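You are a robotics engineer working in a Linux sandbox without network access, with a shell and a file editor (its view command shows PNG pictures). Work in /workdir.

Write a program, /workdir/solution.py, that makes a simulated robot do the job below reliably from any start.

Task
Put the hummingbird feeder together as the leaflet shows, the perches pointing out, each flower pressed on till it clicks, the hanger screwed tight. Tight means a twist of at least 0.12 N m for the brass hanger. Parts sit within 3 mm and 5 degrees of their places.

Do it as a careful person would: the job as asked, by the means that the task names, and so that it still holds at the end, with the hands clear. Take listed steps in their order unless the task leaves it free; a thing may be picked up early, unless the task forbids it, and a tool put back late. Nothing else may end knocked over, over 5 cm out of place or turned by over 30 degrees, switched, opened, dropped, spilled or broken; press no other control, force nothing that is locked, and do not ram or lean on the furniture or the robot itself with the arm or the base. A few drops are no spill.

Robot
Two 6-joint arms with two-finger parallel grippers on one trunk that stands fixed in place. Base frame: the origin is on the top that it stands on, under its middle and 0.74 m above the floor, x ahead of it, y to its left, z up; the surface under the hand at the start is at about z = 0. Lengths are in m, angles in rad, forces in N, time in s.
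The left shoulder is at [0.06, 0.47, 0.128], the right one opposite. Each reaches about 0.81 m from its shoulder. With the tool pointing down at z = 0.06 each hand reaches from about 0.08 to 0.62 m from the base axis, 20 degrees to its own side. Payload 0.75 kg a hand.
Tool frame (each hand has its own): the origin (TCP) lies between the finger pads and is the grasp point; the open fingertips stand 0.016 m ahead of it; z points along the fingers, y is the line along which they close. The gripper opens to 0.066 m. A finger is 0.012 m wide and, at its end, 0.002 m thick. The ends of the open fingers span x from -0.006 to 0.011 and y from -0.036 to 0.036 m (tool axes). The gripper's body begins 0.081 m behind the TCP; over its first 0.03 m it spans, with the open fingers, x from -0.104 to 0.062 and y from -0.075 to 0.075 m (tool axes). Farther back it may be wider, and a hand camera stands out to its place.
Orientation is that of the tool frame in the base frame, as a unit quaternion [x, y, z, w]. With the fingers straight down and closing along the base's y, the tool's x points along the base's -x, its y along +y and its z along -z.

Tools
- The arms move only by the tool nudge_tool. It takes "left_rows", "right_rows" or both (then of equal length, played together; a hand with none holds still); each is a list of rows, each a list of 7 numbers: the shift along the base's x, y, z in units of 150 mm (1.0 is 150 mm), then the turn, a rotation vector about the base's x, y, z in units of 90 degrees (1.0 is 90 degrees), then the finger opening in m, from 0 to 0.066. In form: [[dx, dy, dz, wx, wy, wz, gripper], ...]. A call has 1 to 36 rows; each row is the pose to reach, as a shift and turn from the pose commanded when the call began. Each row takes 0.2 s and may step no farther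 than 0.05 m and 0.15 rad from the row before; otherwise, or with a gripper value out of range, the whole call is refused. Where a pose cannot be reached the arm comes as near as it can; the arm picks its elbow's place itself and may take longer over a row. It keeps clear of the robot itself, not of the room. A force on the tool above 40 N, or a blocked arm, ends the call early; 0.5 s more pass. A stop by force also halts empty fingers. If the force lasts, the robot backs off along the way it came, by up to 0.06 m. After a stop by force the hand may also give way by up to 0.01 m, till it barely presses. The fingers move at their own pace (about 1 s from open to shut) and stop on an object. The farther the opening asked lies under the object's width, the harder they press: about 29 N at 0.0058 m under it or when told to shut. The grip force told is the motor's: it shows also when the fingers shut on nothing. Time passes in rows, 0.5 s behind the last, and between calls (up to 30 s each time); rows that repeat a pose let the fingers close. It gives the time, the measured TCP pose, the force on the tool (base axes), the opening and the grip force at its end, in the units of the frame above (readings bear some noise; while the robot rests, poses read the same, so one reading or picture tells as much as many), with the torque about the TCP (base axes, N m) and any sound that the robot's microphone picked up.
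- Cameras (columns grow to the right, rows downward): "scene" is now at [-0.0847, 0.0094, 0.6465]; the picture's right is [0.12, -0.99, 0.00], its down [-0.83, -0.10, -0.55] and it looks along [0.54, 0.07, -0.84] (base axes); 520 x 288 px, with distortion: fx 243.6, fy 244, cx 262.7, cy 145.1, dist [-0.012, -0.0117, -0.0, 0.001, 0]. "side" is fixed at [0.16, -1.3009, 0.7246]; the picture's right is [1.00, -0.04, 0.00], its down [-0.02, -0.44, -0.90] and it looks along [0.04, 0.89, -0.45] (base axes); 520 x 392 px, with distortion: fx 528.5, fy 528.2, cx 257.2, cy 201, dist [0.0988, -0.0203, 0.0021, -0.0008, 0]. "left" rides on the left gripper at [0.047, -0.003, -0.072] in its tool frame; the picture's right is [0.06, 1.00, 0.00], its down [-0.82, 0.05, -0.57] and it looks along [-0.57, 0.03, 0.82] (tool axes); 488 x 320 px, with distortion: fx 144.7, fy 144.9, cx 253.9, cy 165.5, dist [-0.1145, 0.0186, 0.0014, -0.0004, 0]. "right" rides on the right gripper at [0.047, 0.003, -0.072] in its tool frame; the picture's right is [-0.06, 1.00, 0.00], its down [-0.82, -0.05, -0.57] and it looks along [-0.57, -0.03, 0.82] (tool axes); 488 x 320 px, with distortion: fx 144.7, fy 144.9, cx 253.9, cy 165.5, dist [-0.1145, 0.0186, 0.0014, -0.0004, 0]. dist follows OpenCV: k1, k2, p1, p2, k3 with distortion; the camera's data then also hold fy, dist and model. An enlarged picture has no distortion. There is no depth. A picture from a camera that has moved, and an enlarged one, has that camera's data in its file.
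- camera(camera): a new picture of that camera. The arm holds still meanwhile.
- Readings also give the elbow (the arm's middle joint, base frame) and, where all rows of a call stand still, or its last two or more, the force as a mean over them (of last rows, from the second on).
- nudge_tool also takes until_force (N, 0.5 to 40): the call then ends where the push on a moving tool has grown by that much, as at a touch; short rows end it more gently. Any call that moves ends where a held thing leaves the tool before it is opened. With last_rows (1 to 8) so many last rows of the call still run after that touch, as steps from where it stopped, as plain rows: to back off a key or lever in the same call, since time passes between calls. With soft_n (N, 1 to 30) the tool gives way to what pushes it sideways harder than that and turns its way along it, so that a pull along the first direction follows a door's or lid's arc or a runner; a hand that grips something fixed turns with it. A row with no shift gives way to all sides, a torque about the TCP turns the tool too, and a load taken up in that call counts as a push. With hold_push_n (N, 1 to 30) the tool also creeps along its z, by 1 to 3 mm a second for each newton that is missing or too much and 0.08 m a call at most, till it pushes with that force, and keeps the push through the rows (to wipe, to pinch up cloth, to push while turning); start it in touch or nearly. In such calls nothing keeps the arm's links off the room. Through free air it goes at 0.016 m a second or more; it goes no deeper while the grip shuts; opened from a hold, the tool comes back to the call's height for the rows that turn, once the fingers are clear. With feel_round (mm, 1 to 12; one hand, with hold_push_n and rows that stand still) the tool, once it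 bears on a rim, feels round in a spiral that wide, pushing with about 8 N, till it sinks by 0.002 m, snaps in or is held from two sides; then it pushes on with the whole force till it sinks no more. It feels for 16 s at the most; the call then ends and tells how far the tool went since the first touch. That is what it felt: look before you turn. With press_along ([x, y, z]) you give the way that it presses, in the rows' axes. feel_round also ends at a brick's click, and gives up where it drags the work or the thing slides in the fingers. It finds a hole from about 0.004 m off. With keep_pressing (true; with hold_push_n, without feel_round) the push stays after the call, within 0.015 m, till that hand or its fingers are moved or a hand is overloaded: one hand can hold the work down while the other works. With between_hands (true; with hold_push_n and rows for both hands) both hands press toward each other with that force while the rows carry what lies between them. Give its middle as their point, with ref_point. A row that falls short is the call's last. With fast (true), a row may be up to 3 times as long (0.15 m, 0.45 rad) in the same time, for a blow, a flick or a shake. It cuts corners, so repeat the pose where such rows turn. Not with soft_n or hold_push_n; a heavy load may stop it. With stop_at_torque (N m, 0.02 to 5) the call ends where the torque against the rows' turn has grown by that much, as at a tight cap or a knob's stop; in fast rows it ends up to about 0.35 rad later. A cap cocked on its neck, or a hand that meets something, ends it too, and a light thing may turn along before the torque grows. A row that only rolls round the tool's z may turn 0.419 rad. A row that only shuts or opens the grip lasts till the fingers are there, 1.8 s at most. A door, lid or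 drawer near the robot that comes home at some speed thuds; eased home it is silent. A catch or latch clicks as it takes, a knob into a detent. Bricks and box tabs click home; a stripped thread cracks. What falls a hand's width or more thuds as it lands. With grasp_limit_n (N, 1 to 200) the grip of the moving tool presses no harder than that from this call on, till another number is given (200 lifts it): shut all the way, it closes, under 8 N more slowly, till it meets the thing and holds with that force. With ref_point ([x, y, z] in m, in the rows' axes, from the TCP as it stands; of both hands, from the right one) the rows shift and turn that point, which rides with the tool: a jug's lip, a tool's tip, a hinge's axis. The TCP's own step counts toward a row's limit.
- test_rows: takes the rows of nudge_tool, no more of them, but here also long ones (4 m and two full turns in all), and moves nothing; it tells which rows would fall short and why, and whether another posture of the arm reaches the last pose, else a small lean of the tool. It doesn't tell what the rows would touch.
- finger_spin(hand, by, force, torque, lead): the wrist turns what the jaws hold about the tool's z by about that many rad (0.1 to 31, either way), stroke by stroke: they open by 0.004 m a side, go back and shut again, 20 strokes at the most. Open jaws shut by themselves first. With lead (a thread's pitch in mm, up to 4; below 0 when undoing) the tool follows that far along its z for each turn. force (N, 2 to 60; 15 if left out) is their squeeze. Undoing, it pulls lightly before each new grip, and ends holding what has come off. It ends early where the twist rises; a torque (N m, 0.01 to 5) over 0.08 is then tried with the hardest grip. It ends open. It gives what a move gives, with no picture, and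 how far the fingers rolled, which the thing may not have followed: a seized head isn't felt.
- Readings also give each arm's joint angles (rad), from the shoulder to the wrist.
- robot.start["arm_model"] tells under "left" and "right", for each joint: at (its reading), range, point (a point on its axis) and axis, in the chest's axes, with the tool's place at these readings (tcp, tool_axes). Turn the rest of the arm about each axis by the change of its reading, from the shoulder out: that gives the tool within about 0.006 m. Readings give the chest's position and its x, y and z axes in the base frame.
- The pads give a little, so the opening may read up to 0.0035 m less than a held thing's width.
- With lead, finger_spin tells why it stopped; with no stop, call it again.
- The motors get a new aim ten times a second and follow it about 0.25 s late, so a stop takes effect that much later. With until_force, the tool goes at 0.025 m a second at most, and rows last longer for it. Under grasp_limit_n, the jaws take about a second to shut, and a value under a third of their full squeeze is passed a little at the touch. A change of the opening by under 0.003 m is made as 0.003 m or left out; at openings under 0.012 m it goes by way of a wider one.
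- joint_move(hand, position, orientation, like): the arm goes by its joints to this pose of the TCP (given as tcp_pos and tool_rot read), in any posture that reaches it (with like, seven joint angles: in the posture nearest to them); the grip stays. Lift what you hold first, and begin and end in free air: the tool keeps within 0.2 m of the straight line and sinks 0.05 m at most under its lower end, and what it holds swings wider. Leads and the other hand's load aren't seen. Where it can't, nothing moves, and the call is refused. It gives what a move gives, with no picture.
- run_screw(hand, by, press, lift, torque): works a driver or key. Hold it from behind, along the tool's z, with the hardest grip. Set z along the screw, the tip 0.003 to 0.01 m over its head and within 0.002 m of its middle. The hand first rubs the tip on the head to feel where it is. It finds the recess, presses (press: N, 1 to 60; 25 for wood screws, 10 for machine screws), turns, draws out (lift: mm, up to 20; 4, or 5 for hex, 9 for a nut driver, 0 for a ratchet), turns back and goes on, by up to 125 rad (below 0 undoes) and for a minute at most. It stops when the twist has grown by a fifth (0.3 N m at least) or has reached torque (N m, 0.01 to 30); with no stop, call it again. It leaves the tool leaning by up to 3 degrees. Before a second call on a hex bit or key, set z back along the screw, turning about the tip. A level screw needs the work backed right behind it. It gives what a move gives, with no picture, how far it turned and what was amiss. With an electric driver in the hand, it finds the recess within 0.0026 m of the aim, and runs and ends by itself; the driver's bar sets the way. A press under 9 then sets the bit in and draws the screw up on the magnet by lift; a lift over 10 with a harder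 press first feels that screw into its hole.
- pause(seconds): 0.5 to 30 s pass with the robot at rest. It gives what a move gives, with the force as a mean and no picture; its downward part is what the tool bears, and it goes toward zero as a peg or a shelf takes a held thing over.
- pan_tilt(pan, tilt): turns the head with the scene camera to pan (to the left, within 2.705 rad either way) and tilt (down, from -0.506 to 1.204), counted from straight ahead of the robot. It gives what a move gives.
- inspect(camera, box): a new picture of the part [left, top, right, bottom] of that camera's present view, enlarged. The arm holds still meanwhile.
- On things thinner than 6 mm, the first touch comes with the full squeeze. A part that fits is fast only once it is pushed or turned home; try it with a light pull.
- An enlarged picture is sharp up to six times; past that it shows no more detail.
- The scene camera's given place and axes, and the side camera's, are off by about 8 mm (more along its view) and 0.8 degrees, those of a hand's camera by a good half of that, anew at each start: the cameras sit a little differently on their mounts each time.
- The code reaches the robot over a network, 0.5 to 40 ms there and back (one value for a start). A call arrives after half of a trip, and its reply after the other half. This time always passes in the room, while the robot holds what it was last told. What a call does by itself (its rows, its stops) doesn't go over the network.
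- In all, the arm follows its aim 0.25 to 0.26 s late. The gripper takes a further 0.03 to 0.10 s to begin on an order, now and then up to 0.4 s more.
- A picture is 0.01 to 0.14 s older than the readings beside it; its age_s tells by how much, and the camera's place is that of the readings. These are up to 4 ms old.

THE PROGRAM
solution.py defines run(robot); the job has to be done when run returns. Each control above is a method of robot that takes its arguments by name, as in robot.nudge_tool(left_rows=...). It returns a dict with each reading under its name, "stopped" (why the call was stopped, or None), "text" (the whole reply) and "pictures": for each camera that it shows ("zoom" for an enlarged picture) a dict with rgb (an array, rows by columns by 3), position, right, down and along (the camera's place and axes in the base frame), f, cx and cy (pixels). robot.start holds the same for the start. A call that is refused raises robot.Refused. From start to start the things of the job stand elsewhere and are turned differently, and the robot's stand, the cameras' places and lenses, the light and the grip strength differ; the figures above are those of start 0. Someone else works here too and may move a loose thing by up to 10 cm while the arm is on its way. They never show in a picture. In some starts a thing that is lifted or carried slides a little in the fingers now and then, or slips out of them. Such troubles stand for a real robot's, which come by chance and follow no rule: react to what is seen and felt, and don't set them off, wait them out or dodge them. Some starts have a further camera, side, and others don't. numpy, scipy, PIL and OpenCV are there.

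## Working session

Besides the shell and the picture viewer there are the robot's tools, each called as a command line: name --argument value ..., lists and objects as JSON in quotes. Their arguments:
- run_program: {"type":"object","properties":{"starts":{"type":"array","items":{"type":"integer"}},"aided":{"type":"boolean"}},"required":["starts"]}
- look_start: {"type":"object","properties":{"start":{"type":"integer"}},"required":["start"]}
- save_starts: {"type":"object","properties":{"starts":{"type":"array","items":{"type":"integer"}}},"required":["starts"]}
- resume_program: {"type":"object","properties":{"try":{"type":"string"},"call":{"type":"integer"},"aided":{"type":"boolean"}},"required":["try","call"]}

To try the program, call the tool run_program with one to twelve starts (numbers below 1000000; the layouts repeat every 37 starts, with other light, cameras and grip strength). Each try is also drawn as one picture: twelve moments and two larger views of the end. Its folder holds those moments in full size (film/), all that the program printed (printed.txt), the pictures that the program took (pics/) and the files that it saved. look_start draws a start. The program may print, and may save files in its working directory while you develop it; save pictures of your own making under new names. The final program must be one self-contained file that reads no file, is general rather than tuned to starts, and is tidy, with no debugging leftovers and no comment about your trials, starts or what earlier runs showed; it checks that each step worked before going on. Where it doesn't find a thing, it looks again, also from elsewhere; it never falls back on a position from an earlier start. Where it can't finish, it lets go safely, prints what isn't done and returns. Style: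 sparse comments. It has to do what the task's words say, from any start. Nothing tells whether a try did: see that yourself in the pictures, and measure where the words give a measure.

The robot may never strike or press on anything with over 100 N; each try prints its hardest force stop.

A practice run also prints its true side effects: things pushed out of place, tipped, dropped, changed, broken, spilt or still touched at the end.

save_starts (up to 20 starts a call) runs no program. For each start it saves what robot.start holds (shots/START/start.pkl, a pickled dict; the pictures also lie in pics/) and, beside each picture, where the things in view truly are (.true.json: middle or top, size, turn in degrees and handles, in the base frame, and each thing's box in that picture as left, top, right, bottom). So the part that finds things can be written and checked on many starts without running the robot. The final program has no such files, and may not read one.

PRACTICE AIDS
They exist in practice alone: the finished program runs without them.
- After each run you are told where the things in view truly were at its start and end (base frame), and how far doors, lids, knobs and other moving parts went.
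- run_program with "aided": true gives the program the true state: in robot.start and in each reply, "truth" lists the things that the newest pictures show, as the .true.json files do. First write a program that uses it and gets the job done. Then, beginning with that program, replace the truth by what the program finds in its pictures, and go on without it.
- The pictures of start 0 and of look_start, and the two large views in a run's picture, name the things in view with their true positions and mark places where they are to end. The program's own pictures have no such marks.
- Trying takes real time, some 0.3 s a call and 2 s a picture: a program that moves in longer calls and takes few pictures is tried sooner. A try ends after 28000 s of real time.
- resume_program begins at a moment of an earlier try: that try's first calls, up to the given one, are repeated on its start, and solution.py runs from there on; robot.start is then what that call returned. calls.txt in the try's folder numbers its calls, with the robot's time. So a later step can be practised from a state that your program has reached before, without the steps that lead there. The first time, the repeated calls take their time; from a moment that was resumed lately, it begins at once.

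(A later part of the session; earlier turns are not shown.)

View /workdir/scratch/a.png

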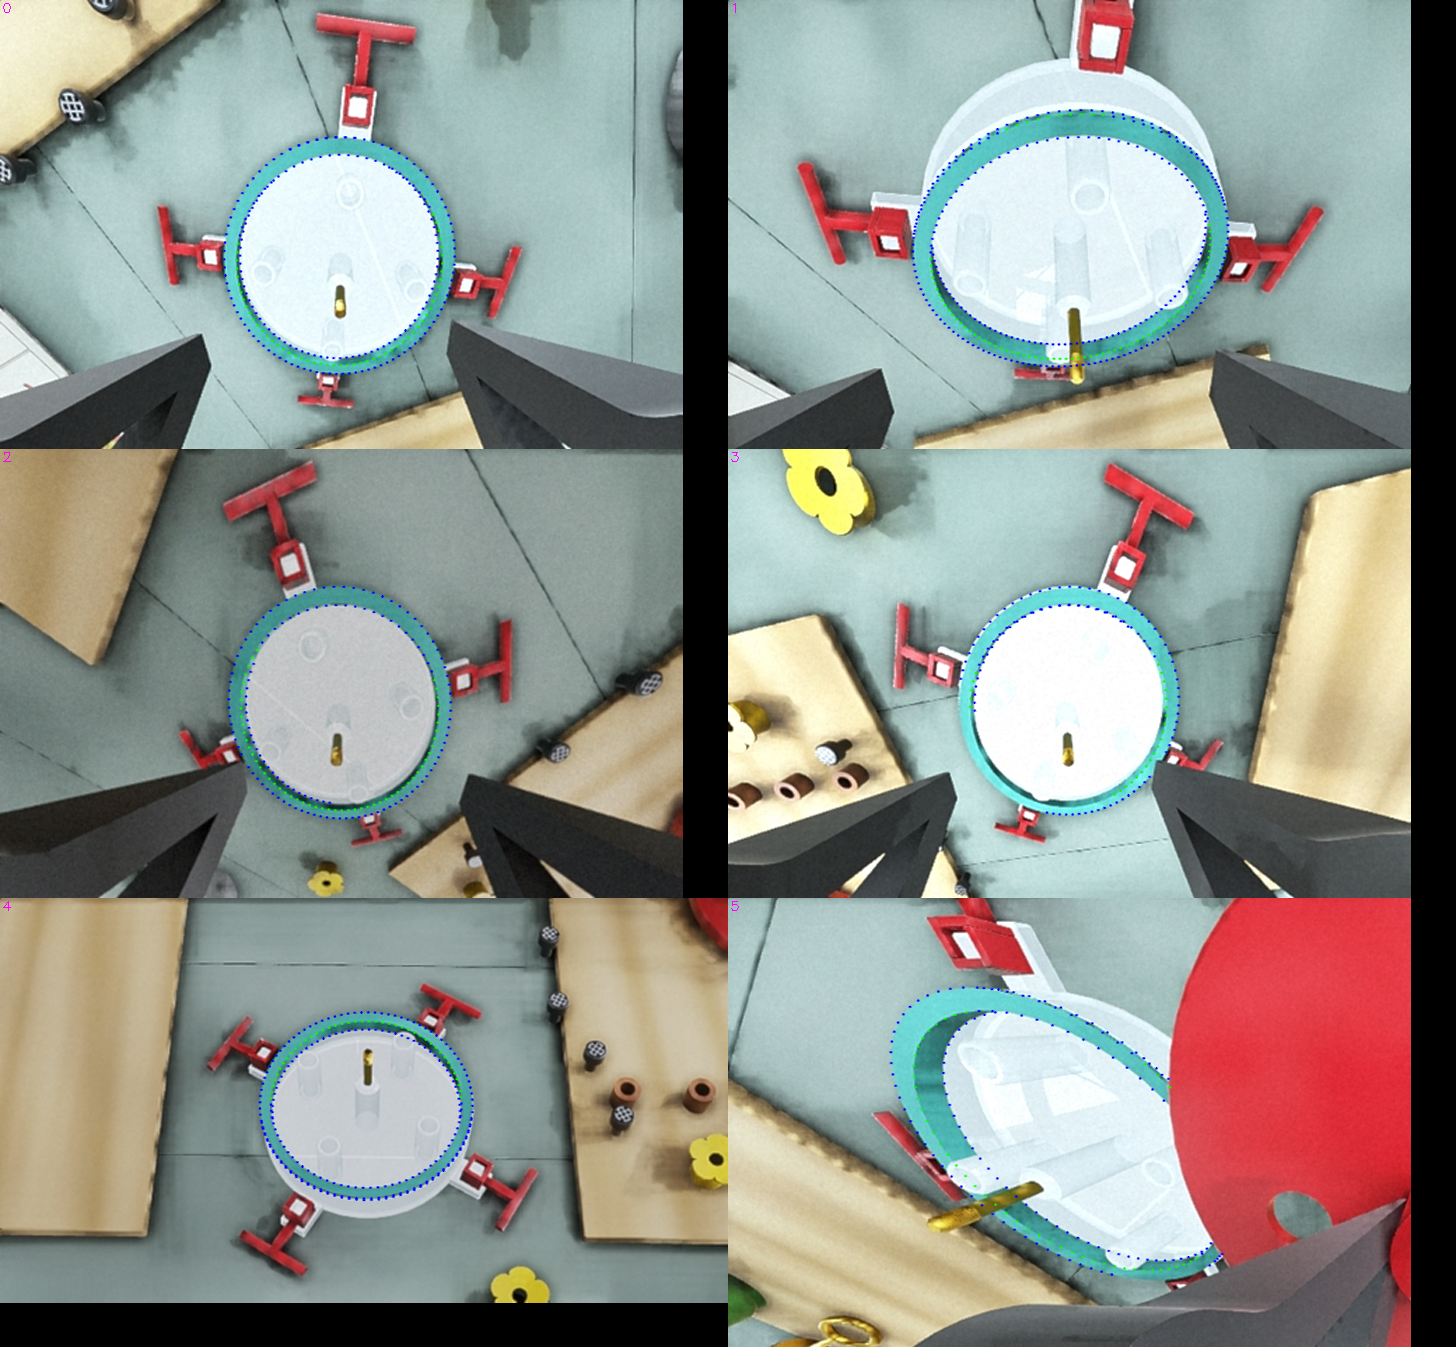

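```bash
cd /workdir && wc -l src/*.py && cat src/a_geo.py src/b_chain.py src/e_parts.py
```

```text
  234 src/a_geo.py
   87 src/b_chain.py
   78 src/c_picture.py
  170 src/d_fit.py
  121 src/e_parts.py
  286 src/f_arm.py
  197 src/g_sight.py
   68 src/h_calibrate.py
  171 src/i_plan.py
  539 src/j_job.py
   10 src/z_run.py
 1961 total
import contextlib
import copy
import functools
import itertools
import re

import cv2
import numpy as np
from scipy.optimize import least_squares
from scipy.spatial import ConvexHull
from scipy.spatial.transform import Rotation

X, Y, Z = np.eye(3)
DEG = np.pi / 180


def norm(v):
    return np.linalg.norm(v, axis=-1)


def unit(v):
    v = np.asarray(v, float)
    return v / np.maximum(norm(v), 1e-12)[..., None]


def rot(w):
    return cv2.Rodrigues(np.asarray(w, float))[0]


def rotvec(R):
    return Rotation.from_matrix(R[:3, :3]).as_rotvec()


def pose(p=(0, 0, 0), R=None):
    T = np.eye(4)
    T[:3, 3] = p
    if R is not None:
        T[:3, :3] = R
    return T


def turn(w):
    return pose(R=rot(w))


def inv(T):
    return pose(-T[:3, :3].T @ T[:3, 3], T[:3, :3].T)


def apply(T, P):
    return np.asarray(P, float) @ T[:3, :3].T + T[:3, 3]


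def angle(a, b):
    return np.arctan2(norm(np.cross(a, b)), np.dot(a, b))


def align(a, b):
    """The least rotation that takes direction a to b."""
    return rot(unit(np.cross(a, b)) * angle(a, b))


def heading(a):
    return np.array([np.cos(a), np.sin(a), 0.0])


def bearing(v):
    return np.arctan2(v[1], v[0])


def flat(v):
    return np.asarray(v, float) * [1, 1, 0]


def raised(T, by):
    return pose(Z * by) @ T


def swung(T, w, about):
    """T turned by the rotation vector w about a point."""
    return pose(about) @ turn(w) @ pose(-about) @ T


def wrap(a, period=2 * np.pi):
    return (a + period / 2) % period - period / 2


def frame(z, x):
    z = unit(z)
    y = unit(np.cross(z, x))
    return np.column_stack([np.cross(y, z), y, z])


def along(a, b, step):
    n = max(1, int(norm(b - a) / step))
    return a + (np.arange(n)[:, None] + 0.5) / n * (b - a), np.tile(unit(b - a), (n, 1))


class Tube:
    """A cylinder about the z of its frame, hollow if inner is given."""

    def __init__(self, outer, z0, z1, inner=0.0, at=(0, 0, 0), R=None, solid=True, drawn="tbs"):
        self.outer, self.inner, self.z0, self.z1 = outer, inner, z0, z1
        self.T, self.solid, self.drawn = pose(at, R), solid, drawn
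        self.back = inv(self.T)
        self.middle, self.size = apply(self.T, Z * (z0 + z1) / 2), np.hypot(outer, (z1 - z0) / 2)

    def moved(self, T):
        T = T @ self.T
        return Tube(self.outer, self.z0, self.z1, self.inner, T[:3, 3], T[:3, :3], self.solid, self.drawn)

    def hit(self, eye, dirs, grow=0.0):
        o, d = apply(self.back, eye), dirs @ self.T[:3, :3]
        a = np.maximum(d[:, 0] ** 2 + d[:, 1] ** 2, 1e-12)
        mid = -(d[:, :2] @ o[:2]) / a
        near = o[0] ** 2 + o[1] ** 2 - a * mid ** 2

        def span(r):
            half = np.sqrt(np.maximum(r * r - near, 0) / a)
            return mid - half, mid + half

        dz = np.where(np.abs(d[:, 2]) < 1e-9, 1e-9, d[:, 2])
        s0, s1 = (self.z0 - grow - o[2]) / dz, (self.z1 + grow - o[2]) / dz
        t0, t1 = span(self.outer + grow)
        t0, t1 = np.maximum(t0, np.minimum(s0, s1)), np.minimum(t1, np.maximum(s0, s1))
        if self.inner:
            h0, h1 = span(self.inner - grow)
            t0 = np.where((t0 >= h0) & (t0 < h1), h1, t0)
        return np.where((t0 < t1) & (t1 > 0), t0, np.inf)

    def distance(self, P):
        Q = apply(self.back, P)
        r = np.hypot(Q[:, 0], Q[:, 1])
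        a = np.maximum(r - self.outer, self.inner - r) if self.inner else r - self.outer
        b = np.maximum(Q[:, 2] - self.z1, self.z0 - Q[:, 2])
        return np.hypot(np.maximum(a, 0), np.maximum(b, 0)) + np.minimum(np.maximum(a, b), 0)

    def edges(self, eye, step):
        o, out = apply(self.back, eye), []
        circles = dict(t=(self.outer, self.z1), b=(self.outer, self.z0),
                       T=(self.inner, self.z1), B=(self.inner, self.z0))
        for key, (r, z) in circles.items():
            if key in self.drawn:
                n = max(8, int(2 * np.pi * r / step))
                c, s = np.cos(np.arange(n) * 2 * np.pi / n), np.sin(np.arange(n) * 2 * np.pi / n)
                out.append((np.column_stack([r * c, r * s, np.full(n, z)]), np.column_stack([-s, c, 0 * c])))
        far = np.hypot(o[0], o[1])
        if "s" in self.drawn and far > self.outer:
            for side in (-1, 1):
                p = self.outer * heading(bearing(o) + side * np.arccos(self.outer / far))
                out.append(along(p + Z * self.z0, p + Z * self.z1, step))
        return [(apply(self.T, P), D @ self.T[:3, :3].T) for P, D in out]


class Block:
    """The convex hull of some corners."""

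    def __init__(self, corners, solid=True, lines=None):
        self.corners, self.solid = np.array(corners, float), solid
        self.middle = self.corners.mean(0)
        self.size = norm(self.corners - self.middle).max()
        hull = ConvexHull(self.corners)
        self.planes = hull.equations[np.unique(hull.equations.round(5), axis=0, return_index=True)[1]]
        on = np.abs(self.corners @ self.planes[:, :3].T + self.planes[:, 3]) < 1e-3
        self.lines = lines if lines is not None else [
            (i, j) for i in range(len(on)) for j in range(i) if (on[i] & on[j]).sum() > 1]

    def moved(self, T):
        return Block(apply(T, self.corners), self.solid, self.lines)

    def hit(self, eye, dirs, grow=0.0):
        slope = dirs @ self.planes[:, :3].T
        slope = np.where(np.abs(slope) < 1e-9, 1e-9, slope)
        t = (np.reshape(grow, (-1, 1)) - (self.planes[:, :3] @ eye + self.planes[:, 3])) / slope
        t0, t1 = np.where(slope < 0, t, -np.inf).max(1), np.where(slope > 0, t, np.inf).min(1)
        return np.where((t0 < t1) & (t1 > 0), t0, np.inf)

    def distance(self, P):
        return (P @ self.planes[:, :3].T + self.planes[:, 3]).max(1)

    def edges(self, eye, step):
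        return [along(self.corners[i], self.corners[j], step) for i, j in self.lines]


def box(xs, ys, zs, T=np.eye(4), **options):
    return Block(apply(T, [(x, y, z) for x in xs for y in ys for z in zs]), **options)


def first_hit(shapes, eye, dirs, grow=0.0):
    t = np.full(len(dirs), np.inf)
    for shape in shapes:
        if shape.solid:
            to = shape.middle - eye
            near = to @ to - (dirs @ to) ** 2 < (shape.size + 2 * grow) ** 2
            if near.any():
                t[near] = np.minimum(t[near], shape.hit(eye, dirs[near], grow))
    return t


class Model:
    """Shapes, each with the name of its colour."""

    def __init__(self, colour, shapes):
        self.shapes, self.colours = list(shapes), [colour] * len(shapes)

    def plus(self, other, T=np.eye(4)):
        both = Model(None, self.shapes + [shape.moved(T) for shape in other.shapes])
        both.colours = self.colours + other.colours
        return both

    def distance(self, P):
        """The least distance of these points from the model, below 0 if one is inside."""
        return min(shape.distance(P).min(initial=1e3) for shape in self.shapes if shape.solid)

    def points(self):
        """Points all over its edges."""
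        eyes = [500 * heading(k * np.pi / 4) + 30 * Z for k in range(3)]
        P = np.vstack([P for eye in eyes for shape in self.shapes for P, _ in shape.edges(eye, 2.5)])
        return P[np.unique(P.round(1), axis=0, return_index=True)[1]]

    def edges(self, eye, step, gap):
        """Visible edge points, their directions, the side of the background (0: neither) and their shapes."""
        found = [(P, D, np.full(len(P), k)) for k, shape in enumerate(self.shapes) for P, D in shape.edges(eye, step)]
        P, D, owner = (np.concatenate(v) for v in zip(*found))
        far, dirs = norm(P - eye), unit(P - eye)
        solid = np.array([shape.solid for shape in self.shapes])[owner]
        seen = norm(np.cross(dirs, D)) > 0.12
        for k, shape in enumerate(self.shapes):
            if shape.solid:
                seen &= shape.hit(eye, dirs, np.where((owner == k) | ~solid, -0.03, 0.03)) > far
        P, D = P[seen], D[seen]
        side = unit(np.cross(D, P - eye)) * gap
        free = np.isinf(first_hit(self.shapes, eye, unit(np.vstack([P + side, P - side]) - eye))).reshape(2, -1)
        return P, D, free[0].astype(int) - free[1], owner[seen]
JOINTS = [0, 1, 3, 4, 5, 6]


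def read_pose(reply, hand):
    return pose(np.array(reply[hand + "_tcp_pos"]) * 1000,
                Rotation.from_quat(reply[hand + "_tool_rot"]).as_matrix())


def twist(A, B):
    """Shift and turn, in base axes, from pose A to pose B."""
    return np.r_[B[:3, 3] - A[:3, 3], rotvec(B[:3, :3] @ A[:3, :3].T)]


class Chain:
    """Kinematics of one arm."""

    def __init__(self, start, hand):
        model = start["arm_model"][hand]
        chest = pose(np.array(start["chest position"]) * 1000, np.array(start["chest axes"]).T)
        self.home = np.array(model["at"])[JOINTS]
        self.low, self.high = np.array(model["range"])[JOINTS].T
        self.points = apply(chest, np.array(model["point"])[JOINTS] * 1000)
        self.axes = unit(np.array(model["axis"])[JOINTS] @ chest[:3, :3].T)
        tool = np.array(model["tool_axes"])
        self.tool = chest @ pose(np.array(model["tcp"]) * 1000, frame(tool[2], tool[0]))
        self.span = norm(self.points[2] - self.points[1]) + norm(self.points[4] - self.points[2]) - 13

    def links(self, q):
        T, points, axes = np.eye(4), [], []
        for point, axis, by in zip(self.points, self.axes, q - self.home):
            points.append(apply(T, point))
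            axes.append(T[:3, :3] @ axis)
            R = rot(axis * by)
            T = T @ pose(point - R @ point, R)
        return T @ self.tool, np.array(points), np.array(axes)

    def forward(self, q):
        return self.links(q)[0]

    def slack(self, q):
        """How much farther the arm could stretch."""
        points = self.links(q)[1]
        return self.span - norm(points[4] - points[1])

    def jacobian(self, q):
        T, points, axes = self.links(q)
        return T, np.vstack([np.cross(axes, T[:3, 3] - points).T, axes.T])

    def refine(self, goal, q):
        for _ in range(40):
            T, J = self.jacobian(q)
            e = twist(T, goal)
            if norm(e[:3]) < 0.005 and norm(e[3:]) < 2e-5:
                return q
            W = np.array([1, 1, 1, 200, 200, 200])
            J = J * W[:, None]
            dq = np.linalg.solve(J.T @ J + 4 * np.eye(6), J.T @ (e * W))
            q = q + dq * min(1, 0.4 / np.abs(dq).max())
        return None

    def steps(self, a, b):
        """Joint angles on the way from a to b, none farther from the one before than a row may go."""
        step = twist(self.forward(a), self.forward(b))
        n = int(max(norm(step[:3]) / 45, norm(step[3:]) / 0.135, np.abs(b - a).max() / 0.3)) + 1
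        qs = np.linspace(a, b, n + 1)
        return [b] if n == 1 else sum(map(self.steps, qs[:-1], qs[1:]), [])

    def allows(self, q):
        """Whether the joints are off their ends, the wrist is bent and the elbow keeps over the table."""
        elbow, inside = self.links(q)[1][2], (q > self.low + 0.08).all() and (q < self.high - 0.08).all()
        return inside and q[4] > 0.25 and abs(elbow[1]) < 632 and elbow[0] > -170

    def inverse(self, goal):
        """The elbow-up joint angles for a tool pose, or None if it is out of reach."""
        wrist = apply(goal, apply(inv(self.tool), self.points[4])) - self.points[0]
        was = self.points[4] - self.points[0]
        swing = wrap(bearing(wrist) - bearing(was)) * self.axes[0, 2]
        if norm(wrist + self.points[0] - self.points[1]) > self.span:
            return None
        q = np.array([self.home[0] + swing, 0.2, 1.5, 0, 1.4, 0])
        T, _, axes = self.links(q)
        q[5] = bearing(T[:3, :3].T @ align(goal[:3, 2], T[:3, 2]) @ goal[:3, 0]) * (axes[5] @ T[:3, 2])
        q = self.refine(goal, q)
        if q is None or abs(q[3]) > 1.6:
            return None
        q[5] = wrap(q[5])
        return q if self.allows(q) else None
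QUARTERS = [turn(Z * k * np.pi / 2) for k in range(4)]
TIPS = np.array([2.5, 0, 15.3])


class Hold:
    """A way to grip a part: the point between the jaws, the width there and how far the tips reach past it.

    `sides` gives a penalty for each direction, in the part's axes, in which the camera may stand.
    `pads` is where the point is to be in the tool's axes."""

    def __init__(self, point, width, depth, sides=None, x=TIPS[0]):
        self.point, self.width, self.depth, self.sides = np.array(point, float), width, depth, sides or {0: 0}
        self.pads = np.array([x, 0, TIPS[2] - depth])


class Kind:
    """A sort of part.

    Its seats are poses in the basin's axes, and it fits them in `spins` ways. Lowered onto one, it can first
    catch at the height `entry`, and is out of everything's way at `clear`. `mark` is the middle of its bulk."""

    def __init__(self, name, model, mark, holds, seats=(), spins=24, entry=0.0, clear=45.0):
        self.name, self.model, self.mark, self.holds = name, model, np.array(mark, float), holds
        self.seats, self.spins, self.entry, self.clear = seats, spins, entry, clear
        self.colour, self.points = dict(dim="slate", gilt="brass").get(model.colours[0], model.colours[0]), model.points()
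        self.radius = norm(self.points - self.mark).max()
        self.bounds = Model(None, [Tube(norm(flat(self.points)).max(), 0, self.points[:, 2].max())])

    def lowest(self, W):
        return apply(W, self.points)[:, 2].min()


def basin_shapes():
    shapes = [Tube(70, 29, 30, 67, drawn="tT"), Tube(69.8, 1.7, 29, 65, drawn="b"), Tube(65, 1, 3, drawn=""),
              Tube(8, 3, 54, drawn="s")]
    for T in QUARTERS:
        at = apply(T, [46, 0, 0])
        shapes += [box((66, 92), (-9.05, 9.05), (0.55, 7.5), T), box((79.1, 86.9), (-3.9, 3.9), (7.5, 21.7), T),
                   Tube(8.1, 3, 43.6, at=at, drawn="s"), Tube(5.45, 30, 45.6, at=at, drawn="t")]
    return shapes


def perch_shapes():
    return [box((-7.35, 7.35), (-7.35, 7.35), (0, 16)), box((-4.45, 4.45), (-4.45, 4.45), (15.99, 16.01), solid=False),
            box((6.35, 31), (-2.9, 2.9), (0.8, 5.4)), Tube(2.8, -24, 24, at=(31, 0, 3), R=rot(X * np.pi / 2))]


def cover_shapes():
    holes = [Tube(8.2, 0, 9.5, at=apply(T, [46, 0, 0]), solid=False, drawn="t") for T in QUARTERS]
    return [Tube(74.2, 0, 9.5, drawn="tb"), Tube(16, 9.5, 34, 8.4, drawn="tTs")] + holes


def flower_shapes():
    petals = [Tube(8.85, 20, 22.4, at=9.1 * heading(k * 72 * DEG), drawn="tb") for k in range(5)]
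    return [Tube(11.4, 0, 20, 9.1, drawn="bsB"), Tube(4.5, 20, 22.41, drawn="t", solid=False),
            Tube(8, 20, 22.3, drawn="")] + petals


def hanger_shapes():
    shapes = [Tube(12, 0, 16), Tube(2.3, 16, 50, drawn="s")]
    for k in range(16):
        out = np.array([np.cos(k * np.pi / 8), 0, np.sin(k * np.pi / 8)])
        shapes.append(Tube(2.3, -2.75, 2.75, at=out * 12.6 + Z * 62.6, R=frame(np.cross(out, Y), Y), drawn="s"))
    return shapes


def around(radius, z):
    return [T @ pose([radius, 0, z]) for T in QUARTERS]


BASIN = Kind("basin", Model("white", basin_shapes()).plus(Model("brass", [Tube(2.5, 54, 94, drawn="ts")])),
             (0, 0, 20), [Hold((0, 0, 45), 16, 7)])
PERCH = Kind("perch", Model("red", perch_shapes()), (2, 0, 9),
             [Hold((0, 0, 10.5), 14.7, 4.3, {180: 0, 0: 0.8, 90: 1, 270: 1}),
              Hold((0, 0, 13.5), 14.7, 2.5, {180: 1, 0: 1.8, 90: 2, 270: 2}),
              Hold((19, 0, 3.5), 5.8, 2.5, {180: 2, 0: 2.5})],
             around(83, 7.5), spins=1, entry=14.2)
GASKET = Kind("gasket", Model("teal", [Tube(70, 8.2, 10.5, 62.7, drawn="tbT"), Tube(65, 0, 8.2, 62.7, drawn="bB")]),
              (0, 0, 6), [Hold((0, 66.35, 9), 7.3, 3, {0: 0, 180: 0})], [pose(Z * 21.8)], entry=8.2, clear=86)
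COVER = Kind("cover", Model("red", cover_shapes()), (0, 0, 10), [Hold((0, 0, 22), 32, 8)],
             [pose(Z * 27)], spins=4, entry=11.7, clear=80)
GUARD = Kind("bee guard", Model("dim", [Tube(4.2, 1.5, 15.3, drawn="s"), Tube(3, 0, 2, drawn="b"),
                                        Tube(7.45, 15.3, 23.4), Tube(5.5, 20, 24.8, drawn="t")]),
             (0, 0, 17), [Hold((0, 0, 19.8), 14.9, 3.3)], around(46, 29.6), entry=16)
FLOWER = Kind("flower", Model("yellow", flower_shapes()), (0, 0, 16),
              [Hold((0, 0, 21.2), 35.4, 5), Hold((0, 0, 7), 22.8, 4, {0: 1})], around(46, 36.8), entry=18.3)
MOAT = Kind("ant moat", Model("green", [Tube(25, 20, 21, 21.8, drawn="tT"), Tube(22, 0, 20, 21, drawn="b"),
                                        Tube(21.8, 0, 3, 3.5, drawn=""), Tube(8, 3, 25, 3.5, drawn="tTs")]),
            (0, 0, 14), [Hold((0, 0, 20), 16, 5), Hold((0, 0, 20.5), 50, 5, {0: 1.5})], [pose(Z * 60.8)],
            entry=33.2, clear=56)
HANGER = Kind("hanger", Model("gilt", hanger_shapes()), (0, 0, 9), [Hold((0, 0, 9.5), 24, 4.5, x=1)],
              [pose(Z * 90)], entry=5, clear=31)
STEPS = [PERCH, GASKET, COVER, GUARD, FLOWER, MOAT, HANGER]


@functools.lru_cache(None)
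def fingers(gap):
    tip = [(x, y, TIPS[2]) for y in (0, 1.5) for x in (8, -2)]
    waist = [(x, y, -25) for y in (4, 20) for x in (15.8, -16.6)]
    knee = [(x, y, z) for y in (4.5, 23) for x, z in ((23, -40), (30, -50), (26, -60), (-25, -55))]
    shapes = []
    for side in (-1, 1):
        for corners, lines in ((tip + waist, [(0, 1), (0, 2), (0, 4), (2, 6), (1, 5)]), (waist + knee, [])):
            shapes.append(Block([(x, side * (gap / 2 + y), z) for x, y, z in corners], lines=lines))
    return Model("dark", shapes)


@functools.lru_cache(None)
def gripper(gap):
    """The fingers with the rail, the camera, the motor and the wrist."""
    def slab(profile, half):
        return Block([(x, y, z) for x, z in profile for y in (-half, half)])

    return fingers(gap).plus(Model("dark", [
        box((-20, 20), (-75, 75), (-95, -73)), slab([(35, -66), (57, -70), (65, -82), (44, -135), (0, -95)], 22),
        slab([(0, -81), (-95, -96), (-104, -121), (-60, -135), (0, -135)], 27), box((-35, 44), (-35, 35), (-205, -95))]))


@functools.lru_cache(None)
def corners(gap):
    return np.vstack([shape.corners for shape in gripper(gap).shapes])
```

```bash
cd /workdir && cat src/f_arm.py src/i_plan.py
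```

```text
DOWN = np.diag([-1.0, 1.0, -1.0])
ROW_UNITS = np.array([150] * 3 + [np.pi / 2] * 3)
STIFFNESS = np.array([200, 200, 200, 100, 100, 50])
NOTHING = np.zeros((0, 3))


class Trouble(Exception):
    """A step went wrong in a way that a fresh attempt may mend."""


def downward(p, yaw, tilt=0.0):
    """A tool pose with the camera on the side `yaw`; a tilt above 0 lowers the camera."""
    return pose(p, rot(Z * (yaw + np.pi)) @ rot(-Y * tilt) @ DOWN)


def camera_side(T):
    return bearing(T[:3, 1]) + np.pi / 2


def backed(T, by):
    return T @ pose(-Z * by)


class Arm:
    """One arm, moved in true poses: zero errors and the friction of its joints are made up for."""

    def __init__(self, robot, hand):
        self.robot, self.hand = robot, hand
        self.chain = Chain(robot.start, hand)
        self.shoulder = flat(self.chain.points[0])
        self.lens = Picture(robot.start["pictures"][hand])
        self.told_mount = inv(read_pose(robot.start, hand)) @ self.lens.place
        self.mount = self.told_mount
        self.offsets = np.zeros(6)
        self.snaps, self.parked, self.known = 0, False, False
        self.note(robot.start)
        self.opening, self.load = min(self.gap, 66), None
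        self.sag, self.play = np.array([[0, 16, 8, 0, 2, 0], [7, 9, 7, 3, 3, 3]]) * 1e-3
        self.way, self.doubt = np.zeros(6), np.tile(np.diag([6e-3, 4e-3]) ** 2, (6, 1, 1))
        self.command_present_pose()

    def note(self, reply):
        self.reply = reply
        told = np.array(reply[self.hand + "_joint angles"])[JOINTS]
        q = self.chain.refine(read_pose(reply, self.hand), told)
        self.q = told if q is None else q
        self.gap = reply[self.hand + "_finger_gap"] * 1000
        self.force = np.array(reply[self.hand + "_contact_force"])
        self.snaps += bool(re.search(r"heard:.*(snap|click)", reply["text"]))

    def command_present_pose(self):
        """Rows count from the commanded pose, so that has to be known. `aim` is that pose with the arm's sag."""
        T, self.aim = self.chain.forward(self.q), self.q + self.sag
        with contextlib.suppress(self.robot.Refused):
            self.note(self.robot.joint_move(hand=self.hand, position=(T[:3, 3] / 1000).tolist(),
                                            orientation=Rotation.from_matrix(T[:3, :3]).as_quat().tolist(),
                                            like=self.reply[self.hand + "_joint angles"]))

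    @property
    def tool(self):
        return self.chain.forward(self.q + self.offsets)

    def joints_for(self, T):
        q = self.chain.inverse(T)
        return q - self.offsets if q is not None and self.chain.allows(q - self.offsets) else None

    def strain(self, T, slack=0.0):
        """How awkward a pose is: 0 at ease, about 1 with the arm stretched or the wrist at its end."""
        q = self.joints_for(T)
        if q is None or self.chain.slack(q) < slack or abs(q[5]) > 2.97 - slack / 100:
            return np.inf
        return ramp(self.chain.slack(q), 30, 0) + ramp(abs(q[5]), 2.6, 3.0)

    def rows(self, aims):
        start, *poses = (self.chain.forward(q - self.sag) for q in (self.aim, *aims))
        return {self.hand + "_rows": [[*twist(start, T) / ROW_UNITS, self.opening / 1000] for T in poses]}

    def send(self, aims, **options):
        """Command these joint angles, one after the other. Gives the reason if the robot stopped."""
        self.parked, steps = False, [self.aim]
        for q in aims:
            steps += self.chain.steps(steps[-1], q)
        for first in range(1, len(steps), 24):
            part = steps[first:first + 24]
            self.note(self.robot.nudge_tool(**self.rows(part), **options))
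            self.aim = part[-1].copy()
            if self.reply["stopped"] or "out of reach" in self.reply["text"] or norm(self.aim - self.q) > 0.25:
                reason = self.reply["stopped"] or "it fell short"
                self.command_present_pose()
                return reason

    def follow(self, path, free=True):
        """Run through joint angles, leading each joint by its play. In free air, learn from where it ends."""
        aims, last, aim, began = [], self.q, self.aim, self.q
        for q in path:
            moves = np.abs(q - last) > 8e-4
            self.way = np.where(moves, np.sign(q - last), self.way)
            aim = np.where(moves, q + self.way * self.play, aim)
            last = np.where(moves, q, last)
            aims.append(aim)
        stopped = self.send(aims)
        if stopped:
            raise Trouble(f"the {self.hand} arm was stopped: {stopped}")
        if free:
            self.learn(began)

    def learn(self, began):
        """A Kalman step for each joint: how far it sags, and how wide its play is."""
        far = norm(self.q - began)
        for j, P in enumerate(self.doubt):
            P += np.diag([min(0.012 * far, 6e-3) + 5e-4, 3e-4]) ** 2
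            h = np.array([1, self.way[j]])
            miss = self.aim[j] - self.q[j] - self.way[j] * self.play[j]
            if abs(self.q[j] - began[j]) < 1e-3 and -2 * self.play[j] < miss * self.way[j] < 0:
                continue
            gain = P @ h / (h @ P @ h + (2.5e-3 + min(0.02 * far, 4e-3)) ** 2)
            P -= np.outer(gain, h @ P)
            self.aim[j] -= gain[0] * miss
            self.sag[j] -= gain[0] * miss
            self.play[j] = np.clip(self.play[j] + gain[1] * miss, 1e-3, 0.03)

    def limber(self):
        """Rock all joints to and fro to learn their play."""
        middle = self.q
        for side in (1, -1, 1, -1, 1, -1):
            self.follow([middle + side * np.array([6, 6, -6, 6, 6, 6]) * s for s in (5e-4, 1.5e-3)])

    def line(self, goal, q0, step):
        """Joint angles along a straight line of the tool's point."""
        q1 = self.joints_for(goal)
        if q1 is None:
            raise Trouble(f"the {self.hand} arm cannot reach {goal[:3, 3].round()}")
        turns = [self.chain.forward(q0 + (q1 - q0) * s + self.offsets) for s in np.linspace(0, 1, 9)]
        turned = 8 * max(norm(twist(A, B)[3:]) for A, B in zip(turns, turns[1:]))
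        p0 = turns[0][:3, 3]
        n = int(max(norm(goal[:3, 3] - p0) / step, turned / 0.12)) + 1
        path = []
        for s in np.arange(1, n + 1) / n:
            q = q0 + (q1 - q0) * s + self.offsets
            on_line = self.chain.refine(pose(p0 + (goal[:3, 3] - p0) * s, self.chain.forward(q)[:3, :3]), q)
            path.append((q if on_line is None else on_line) - self.offsets)
        return path

    def legs(self, goals, step):
        legs = []
        for goal in goals:
            legs.append(self.line(goal, legs[-1][-1] if legs else self.q, step))
        return legs

    def glide(self, path, free=True):
        before = path[-2] if len(path) > 1 else self.q
        if norm(path[-1] - before) > 0.03:
            path = path[:-1] + [path[-1] + unit(before - path[-1]) * 0.012, path[-1]]
        self.follow(path, free)

    def move(self, *goals, step=35.0, free=True):
        self.glide(sum(self.legs(goals, step), []), free)

    def within_reach(self, T, about=None):
        """T, leant toward the middle of the arm's range and turned off the wrist's end as far as it takes."""
        about = T[:3, 3] if about is None else about
        axis = unit(np.cross(about - self.shoulder, Z)) * np.sign(norm(flat(about) - self.shoulder) - 330)
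        for lean, spin in itertools.product(range(0, 60, 5), (0, 15, -15)):
            leant = swung(swung(T, Z * spin * DEG, about), axis * lean * DEG, about)
            if self.joints_for(leant) is not None:
                return leant
        return T

    def miss(self, goal):
        return goal[:3, 3] - self.tool[:3, 3]

    def settle(self, goal, within=0.5, tries=4):
        for _ in range(tries):
            if norm(self.miss(goal) * [1, 1, 0.5]) < within:
                break
            self.move(goal)

    def press(self, force):
        """Bear straight down: each joint's aim is set off by its share of the force."""
        lead = self.chain.jacobian(self.q + self.offsets)[1][2] / 1000 * -force / STIFFNESS
        self.follow([self.q + lead * share for share in (0.7, 1, 1)], free=False)

    def roll(self, to, push):
        """Turn the wrist while bearing down and giving way sideways. Gives the torque against a clockwise turn."""
        aim = self.aim + 0.5 * (self.force - push * Z) @ self.chain.jacobian(self.q + self.offsets)[1][:3] / 1000 / STIFFNESS
        aim[5] = to
        stopped = self.send([aim], stop_at_torque=0.25)
        if stopped and "torque" not in stopped:
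            raise Trouble(f"the {self.hand} arm was stopped: {stopped}")
        return np.inf if stopped else self.reply[self.hand + "_torque"][2]

    def grip(self, opening):
        self.opening = float(np.clip(opening, 0, 66))
        self.send([self.aim])

    def lowest(self, T):
        low = apply(T, corners(round(self.gap)))[:, 2].min()
        return min(low, self.load.kind.lowest(T @ self.load.H)) if self.load else low

    def room(self, T, points):
        """How far the hand and its load stay from these points."""
        P = apply(inv(T), points)
        room = gripper(round(max(self.gap, self.opening))).distance(P)
        return min(room, self.load.kind.bounds.distance(apply(inv(self.load.H), P))) if self.load else room

    def clearance(self, T, gap):
        """Roughly how far the hand stays from the room that the robot keeps free round the arm's foot and the post."""
        balls = np.array([(0, side * y, z, r) for side in (-1, 1)
                          for y, z, r in ((gap / 2 + 5, -20, 26), (gap / 2 + 2, -67, 46), (57, -91, 37))]
                         + [(57, 0, -90, 25), (-90, 0, -118, 32), (0, 0, -155, 35), (0, 0, -210, 35)])
        P = apply(T, balls[:, :3])
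        body = ((self.shoulder, 30, 109), (self.shoulder, 124, 46), (0, 30, 46), (0, 600, 14))
        return min((np.hypot(norm(flat(P) - foot), np.maximum(P[:, 2] - top, 0)) - radius - balls[:, 3]).min()
                   for foot, top, radius in body)

    def hindered(self, path):
        """The numbers of those joint angles at which the arm would meet the robot's body."""
        if all(self.clearance(self.chain.forward(q + self.offsets), self.opening) > 35 for q in path):
            return []
        if abs(self.gap - self.opening) > 3 and not self.load:
            self.grip(self.opening)
        picked = np.unique(np.linspace(0, len(path) - 1, 24).round().astype(int))
        text = self.robot.test_rows(**self.rows([path[k] for k in picked]))["text"]
        short = re.search(r"fall short: rows? ([\d, ]+)", text)
        return [picked[int(k) - 1] for k in re.findall(r"\d+", short[1])] if short else []

    def admits(self, *poses):
        """Whether the arm can take these poses in turn, and the last one with some way to spare."""
        p = flat(poses[-1][:3, 3])
        body = min((self.shoulder, 0 * p), key=lambda centre: norm(centre - p))
        qs = [self.joints_for(T) for T in (*poses, pose(7 * unit(body - p) - 2 * Z) @ poses[-1])]
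        if any(q is None for q in qs) or any(self.clearance(T, self.opening) < -4 for T in poses):
            return False
        return all(k < 3 for k in self.hindered(list(np.linspace(self.q, qs[0], 5)[1:-1]) + qs))

    def routes(self, goal):
        for height in (52, 80, 110, 140, 180):
            ends = [self.within_reach(raised(T, max(0, height - self.lowest(T)))) for T in (self.tool, goal)]
            yield ends
            if min(T[0, 3] for T in ends) < 260:
                out = [self.within_reach(pose(X * max(0, 260 - T[0, 3])) @ T) for T in ends]
                yield [ends[0], *out, ends[1]]

    def travel(self, goal, tall=NOTHING):
        """Up, across and down, by the lowest route that passes the points of the tall things."""
        fallback, least = None, min(8, *(self.clearance(T, self.opening) - 2 for T in (self.tool, goal)))
        for stops in self.routes(goal):
            try:
                legs = self.legs(stops + [goal], 40)
            except Trouble:
                continue
            across = np.array(sum(legs[1:-1], legs[0][-1:]))
            poses = [self.chain.forward(q + self.offsets) for q in (*across, *(across[1:] + across[:-1]) / 2)]
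            if all(map(self.chain.allows, across[1:-1])) and all(
                    self.lowest(T) > 44 and self.room(T, tall) > 11 and self.clearance(T, self.opening) > least
                    for T in poses):
                fallback = sum(legs, [])
                if not self.hindered(fallback):
                    break
        if fallback is None:
            raise Trouble(f"the {self.hand} arm finds no way to {goal[:3, 3].round()}")
        self.glide(fallback)

    def park(self, tall=NOTHING):
        if not self.parked:
            self.travel(downward([270, 560 * np.sign(self.shoulder[1]), 200], np.pi), tall)
            self.parked = True

    def view(self, pic, T):
        """The picture as taken from the tool pose T."""
        pic.tool, pic.place, pic.hidden = T, T @ self.mount, [(fingers(round(self.gap)), T)]
        return pic

    def picture(self, P):
        """An enlarged picture of the hand's camera that takes in these points."""
        uv = self.lens.project(apply(inv(self.tool @ self.mount), P))
        pic = enlarged(self.robot, self.hand, self.lens, uv)
        q = self.chain.refine(pic.place @ inv(self.told_mount), self.q)
        pic.q = self.q if q is None else q
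        return self.view(pic, self.chain.forward(pic.q + self.offsets))

    def facing(self, point, distance, yaw, tilt=0.0, lean=15 * DEG):
        """The tool pose from which the camera sees a point `lean` off the fingers' direction."""
        T = downward((0, 0, 0), yaw, tilt)
        seen = self.mount[:3, 3] + distance * np.array([-np.sin(lean), 0, np.cos(lean)])
        return self.within_reach(pose(point - apply(T, seen)) @ T, point)
class Grasp:
    """A part between the jaws. H is its pose in the tool's axes; `skew` is what the closing jaws will turn away."""

    def __init__(self, kind, hold, H, skew=np.eye(4)):
        self.kind, self.hold, self.H, self.skew = kind, hold, H, skew
        self.point = apply(inv(H), hold.pads)
        self.opening = min(66, round(hold.width + 12))

    def tool(self, W):
        return W @ inv(self.H) @ self.skew


@functools.lru_cache(None)
def grips(kind):
    """Tool poses, in a part's axes, in which the hand meets it only at a hold, each with a penalty."""
    found = []
    for hold in kind.holds:
        for side, pitch in itertools.product(hold.sides, range(-168, 181, 12)):
            G = downward(hold.point, side * DEG, pitch * DEG) @ pose(-hold.pads)
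            if gripper(hold.width + 2).distance(apply(inv(G), kind.points)) > -0.1:
                found.append((hold, G, hold.sides[side] + abs(pitch) / 30))
    return found


@functools.lru_cache(None)
def probes(gap):
    """Points on the ends of the fingers, and on the rest of the hand."""
    P = gripper(gap).points()
    return P[P[:, 2] > -12][::2], P[(P[:, 2] < -25) & (P[:, 2] > -140)][::9]


def body_cost(arm, top, T, gap):
    """How near the hand comes to the things on the table, to the leaflet behind them and to the robot."""
    P = apply(T, probes(gap)[1])
    clearance = arm.clearance(T, gap)
    if P[:, 2].min() < 6 or clearance < -4:
        return np.inf
    things = np.clip(sample(top.heights, top.pixels(P)[None])[0] + 10 - P[:, 2], 0, 30).max() / 6
    leaflet = max(0, (P[:, 0] - 0.5 * P[:, 2]).max() - 455) / 15
    return things + leaflet + 2.5 * ramp(clearance, 20, -4)


class Surroundings:
    """The heights of what a picture shows round a part."""

    def __init__(self, pic, kind, W):
        floor = kind.lowest(W)
        self.pic, self.table = pic, floor if floor < 5 else floor - 10 if floor < 15 else 0
        grid = np.stack(np.meshgrid(np.arange(0, pic.width, 2), np.arange(0, pic.height, 2)), -1)
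        far = pic.depth(pic.ground(grid, 0), pic.hidden + [(kind.model, W)], 1.8).reshape(grid.shape[:2])
        other = cv2.resize(np.isinf(far).astype(np.float32), (pic.width, pic.height))
        self.heights = self.table + np.maximum(10 * tint(pic, "wood"), 32 * ramp(clutter(pic), 0.3, 0.7)) * other

    def cost(self, T, grasp):
        P = apply(T, np.vstack([probes(gap)[0] for gap in (grasp.opening, grasp.opening - 9)]))
        sunk = np.clip(sample(self.heights, self.pic.pixels(P)[None])[0] + 1 - P[:, 2], 0, 8)
        return np.sort(sunk)[-16:].mean() / 2.5


def ranked_grasps(arm, top, pic, kind, W):
    """All ways to grip a part where it lies: their costs, their numbers among its grips, and the grasps."""
    around, level = Surroundings(pic, kind, W), bearing(W[:3, :3].T @ Z)
    spins, skews = level + np.arange(24) * 15 * DEG, [(0, 0)]
    if kind is PERCH:
        spins, skews = [0], list(itertools.product((0, -13, 13), (0, -20, 20)))
    elif kind is FLOWER:
        spins = np.r_[spins, (18 + 36 * np.arange(10)) * DEG]
    found = []
    for (number, (hold, G, cost)), spin, skew in itertools.product(enumerate(grips(kind)), spins, skews):
        H = inv(turn(Z * spin) @ G)
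        askew = swung(np.eye(4), np.array([skew[0], 0, skew[1]]) * DEG, hold.pads)
        T = W @ inv(H) @ askew
        tilt, roll = angle(T[:3, 2], -Z), abs(T[2, 1])
        short = max(0, around.table + 1.2 - apply(T, corners(round(hold.width)))[:, 2].min()) if tilt < 1 else np.inf
        if short > 0.7 * hold.depth:
            continue
        grasp = Grasp(kind, hold, pose(Z * short / np.cos(tilt)) @ H, askew)
        T = grasp.tool(W)
        cost += tilt / 1.5 + 2 * roll + short / 3 + norm(np.array(skew)) / 16
        cost += abs(wrap(camera_side(T) - camera_side(arm.tool))) / 8
        if kind is FLOWER:
            cost += abs(wrap(spin / DEG - 18, 36)) / 36
        found.append((cost + around.cost(T, grasp) + body_cost(arm, top, T, grasp.opening), number, grasp))
    return sorted((entry for entry in found if np.isfinite(entry[0])), key=lambda entry: entry[0])


def placement(arm, grasp, basin, seats, solid, slack):
    """The best pose on a free seat, in the basin's axes, for a part in this grasp, or None."""
    kind, options = grasp.kind, []
    if kind is HANGER and angle(grasp.H[:3, 2], -Z) > 7 * DEG:
        return None
    for seat, k in itertools.product(seats, range(kind.spins)):
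        goal = seat @ turn(Z * 2 * np.pi * k / kind.spins)
        T = basin @ goal @ inv(grasp.H)
        if angle(T[:3, 2], -Z) > 58 * DEG or apply(T, corners(grasp.opening))[:, 2].min() < 4:
            continue
        cost = abs(wrap(camera_side(T) - camera_side(arm.tool))) / 6 + norm(flat(T[:3, 3]) - arm.shoulder) / 150
        options.append((cost - 0.6 * heading(camera_side(T)) @ unit(flat(basin[:3, 3] - T[:3, 3]) + 20 * Z), goal, T))
    best = (np.inf, None)
    for cost, goal, T in sorted(options, key=lambda option: option[0]):
        if cost < best[0]:
            P = apply(inv(T), solid)
            tips, body = (gripper(round(grasp.hold.width + 3)).distance(P[(P[:, 2] > -12) == end]) for end in (True, False))
            cost += ramp(body, 12, 3) * 2 + arm.strain(raised(T, kind.clear), slack) if tips > 0 and body > 3 else np.inf
            if cost < best[0] and arm.admits(raised(T, kind.clear), T):
                best = (cost, goal)
    return best[1]


def free_spot(arm, top, basin):
    """A level, empty place where this arm works at ease."""
    wood = tint(top, "wood") > 0.5
    taken = cv2.morphologyEx((clutter(top) > 0.5).astype(np.uint8), cv2.MORPH_OPEN, top.ring(0, 2)) > 0
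    wood = cv2.medianBlur(wood.astype(np.uint8), 9) > 0
    room = np.minimum(np.minimum(np.maximum(top.distances(wood), top.distances(~wood)), 55) + 25, top.distances(taken))
    P = flat(top.P)
    for middle in top.spots(GASKET, 1):
        room = np.minimum(room, norm(P - flat(middle)) - 70)
    room = np.min([room, norm(P - flat(basin[:3, 3])) - 135, norm(P) - 150, 450 - P[..., 0], P[..., 0] - 120,
                   480 - np.abs(P[..., 1])], 0)
    room -= np.maximum(np.abs(norm(P - arm.shoulder) - 330) - 50, 0) / 3
    best = np.unravel_index(room.argmax(), room.shape)
    return P[best] + Z * 10 * wood[best]


def set_down_pose(arm, top, grasp, spot, solid, upright):
    """A tool pose that puts the part down at a spot, upright or on its side with its top toward the arm. Or None."""
    kind, options = grasp.kind, []
    wanted = 0 if upright else 99 if kind is HANGER else 80
    for degrees in range(-48, 57):
        T = downward((0, 0, 0), 0, degrees * DEG)
        T = pose(flat(spot - apply(T @ grasp.H, kind.mark)) + Z * (spot[2] - kind.lowest(T @ grasp.H))) @ T
        lean, P = angle((T @ grasp.H)[:3, 2], Z) / DEG, apply(T, corners(grasp.opening))
        if P[:, 2].min() > spot[2] + 0.5 and P[corners(grasp.opening)[:, 2] < -30, 2].min() > spot[2] + 5:
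            options.append((abs(lean - wanted), T))
    off, T = min(options, key=lambda option: option[0], default=(np.inf, None))
    if off > (4 if upright and kind is GUARD else 11):
        return None

    def awkward(T):
        turning = abs(wrap(camera_side(T) - camera_side(arm.tool))) / 6
        facing = camera_side(T) if upright else bearing((T @ grasp.H)[:, 2])
        astray = abs(wrap(facing - bearing(arm.shoulder - spot))) * (0.25 if upright else 2)
        return body_cost(arm, top, T, grasp.opening) + arm.strain(raised(T, 60)) + turning + astray

    for T in sorted((swung(T, Z * k * 20 * DEG, spot) for k in range(18)), key=awkward)[:6]:
        if gripper(grasp.opening).distance(apply(inv(T), solid)) > 12 and arm.admits(raised(T, 60), T):
            return T


def basin_site(arms, top, seen):
    """Where the basin, now at `seen` in the top view, has room for its perches and both arms reach all over it."""
    taken = np.maximum(clutter(top), tint(top, "wood")) * (norm(flat(top.P - seen[:3, 3])) > 62) > 0.5
    room = top.distances(cv2.morphologyEx(taken.astype(np.uint8), cv2.MORPH_OPEN, top.ring(0, 3)) > 0)
    limb = [(0, 0), (35, 0), (30, 30), (62, 0), (50, 50), (68, 25), (68, -25), (85, 20), (85, -20), (100, 0),
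            (114, 0), (114, 24), (114, -24)]
    footprint = np.vstack([apply(T, [(x, y, 0) for x, y in limb]) for T in QUARTERS])

    def cost(W):
        p = flat(W[:3, 3])
        gaps = sample(room, top.pixels(apply(W, footprint))[None])[0]
        crowded = 3 * ramp(gaps.min(), 22, 4) + (gaps < 4).sum() + 2 * ramp(gaps, 40, 10).mean()
        far = sum(max(0, norm(p - arm.shoulder) - easy) / 35 for arm, easy in zip(arms, (465, 505)))
        wrist = ramp(abs(wrap(bearing(W[:, 0]) - bearing(arms[0].shoulder - p), np.pi / 2)), 25 * DEG, 12 * DEG)
        post = ramp(min(norm(flat(apply(W @ T, 185 * X))) for T in QUARTERS), 125, 70)
        return crowded + far + wrist + 2 * post

    yaws = bearing(seen[:, 0]) + np.arange(-45, 46, 7.5) * DEG
    best = min((pose([x, y, 0], rot(Z * yaw)) for x in range(180, 350, 10) for y in range(-70, 150, 10) for yaw in yaws),
               key=lambda W: cost(W) + norm(flat(W[:3, 3] - seen[:3, 3])) / 1000)
    return best if cost(best) < cost(seen) - 0.6 else None
```

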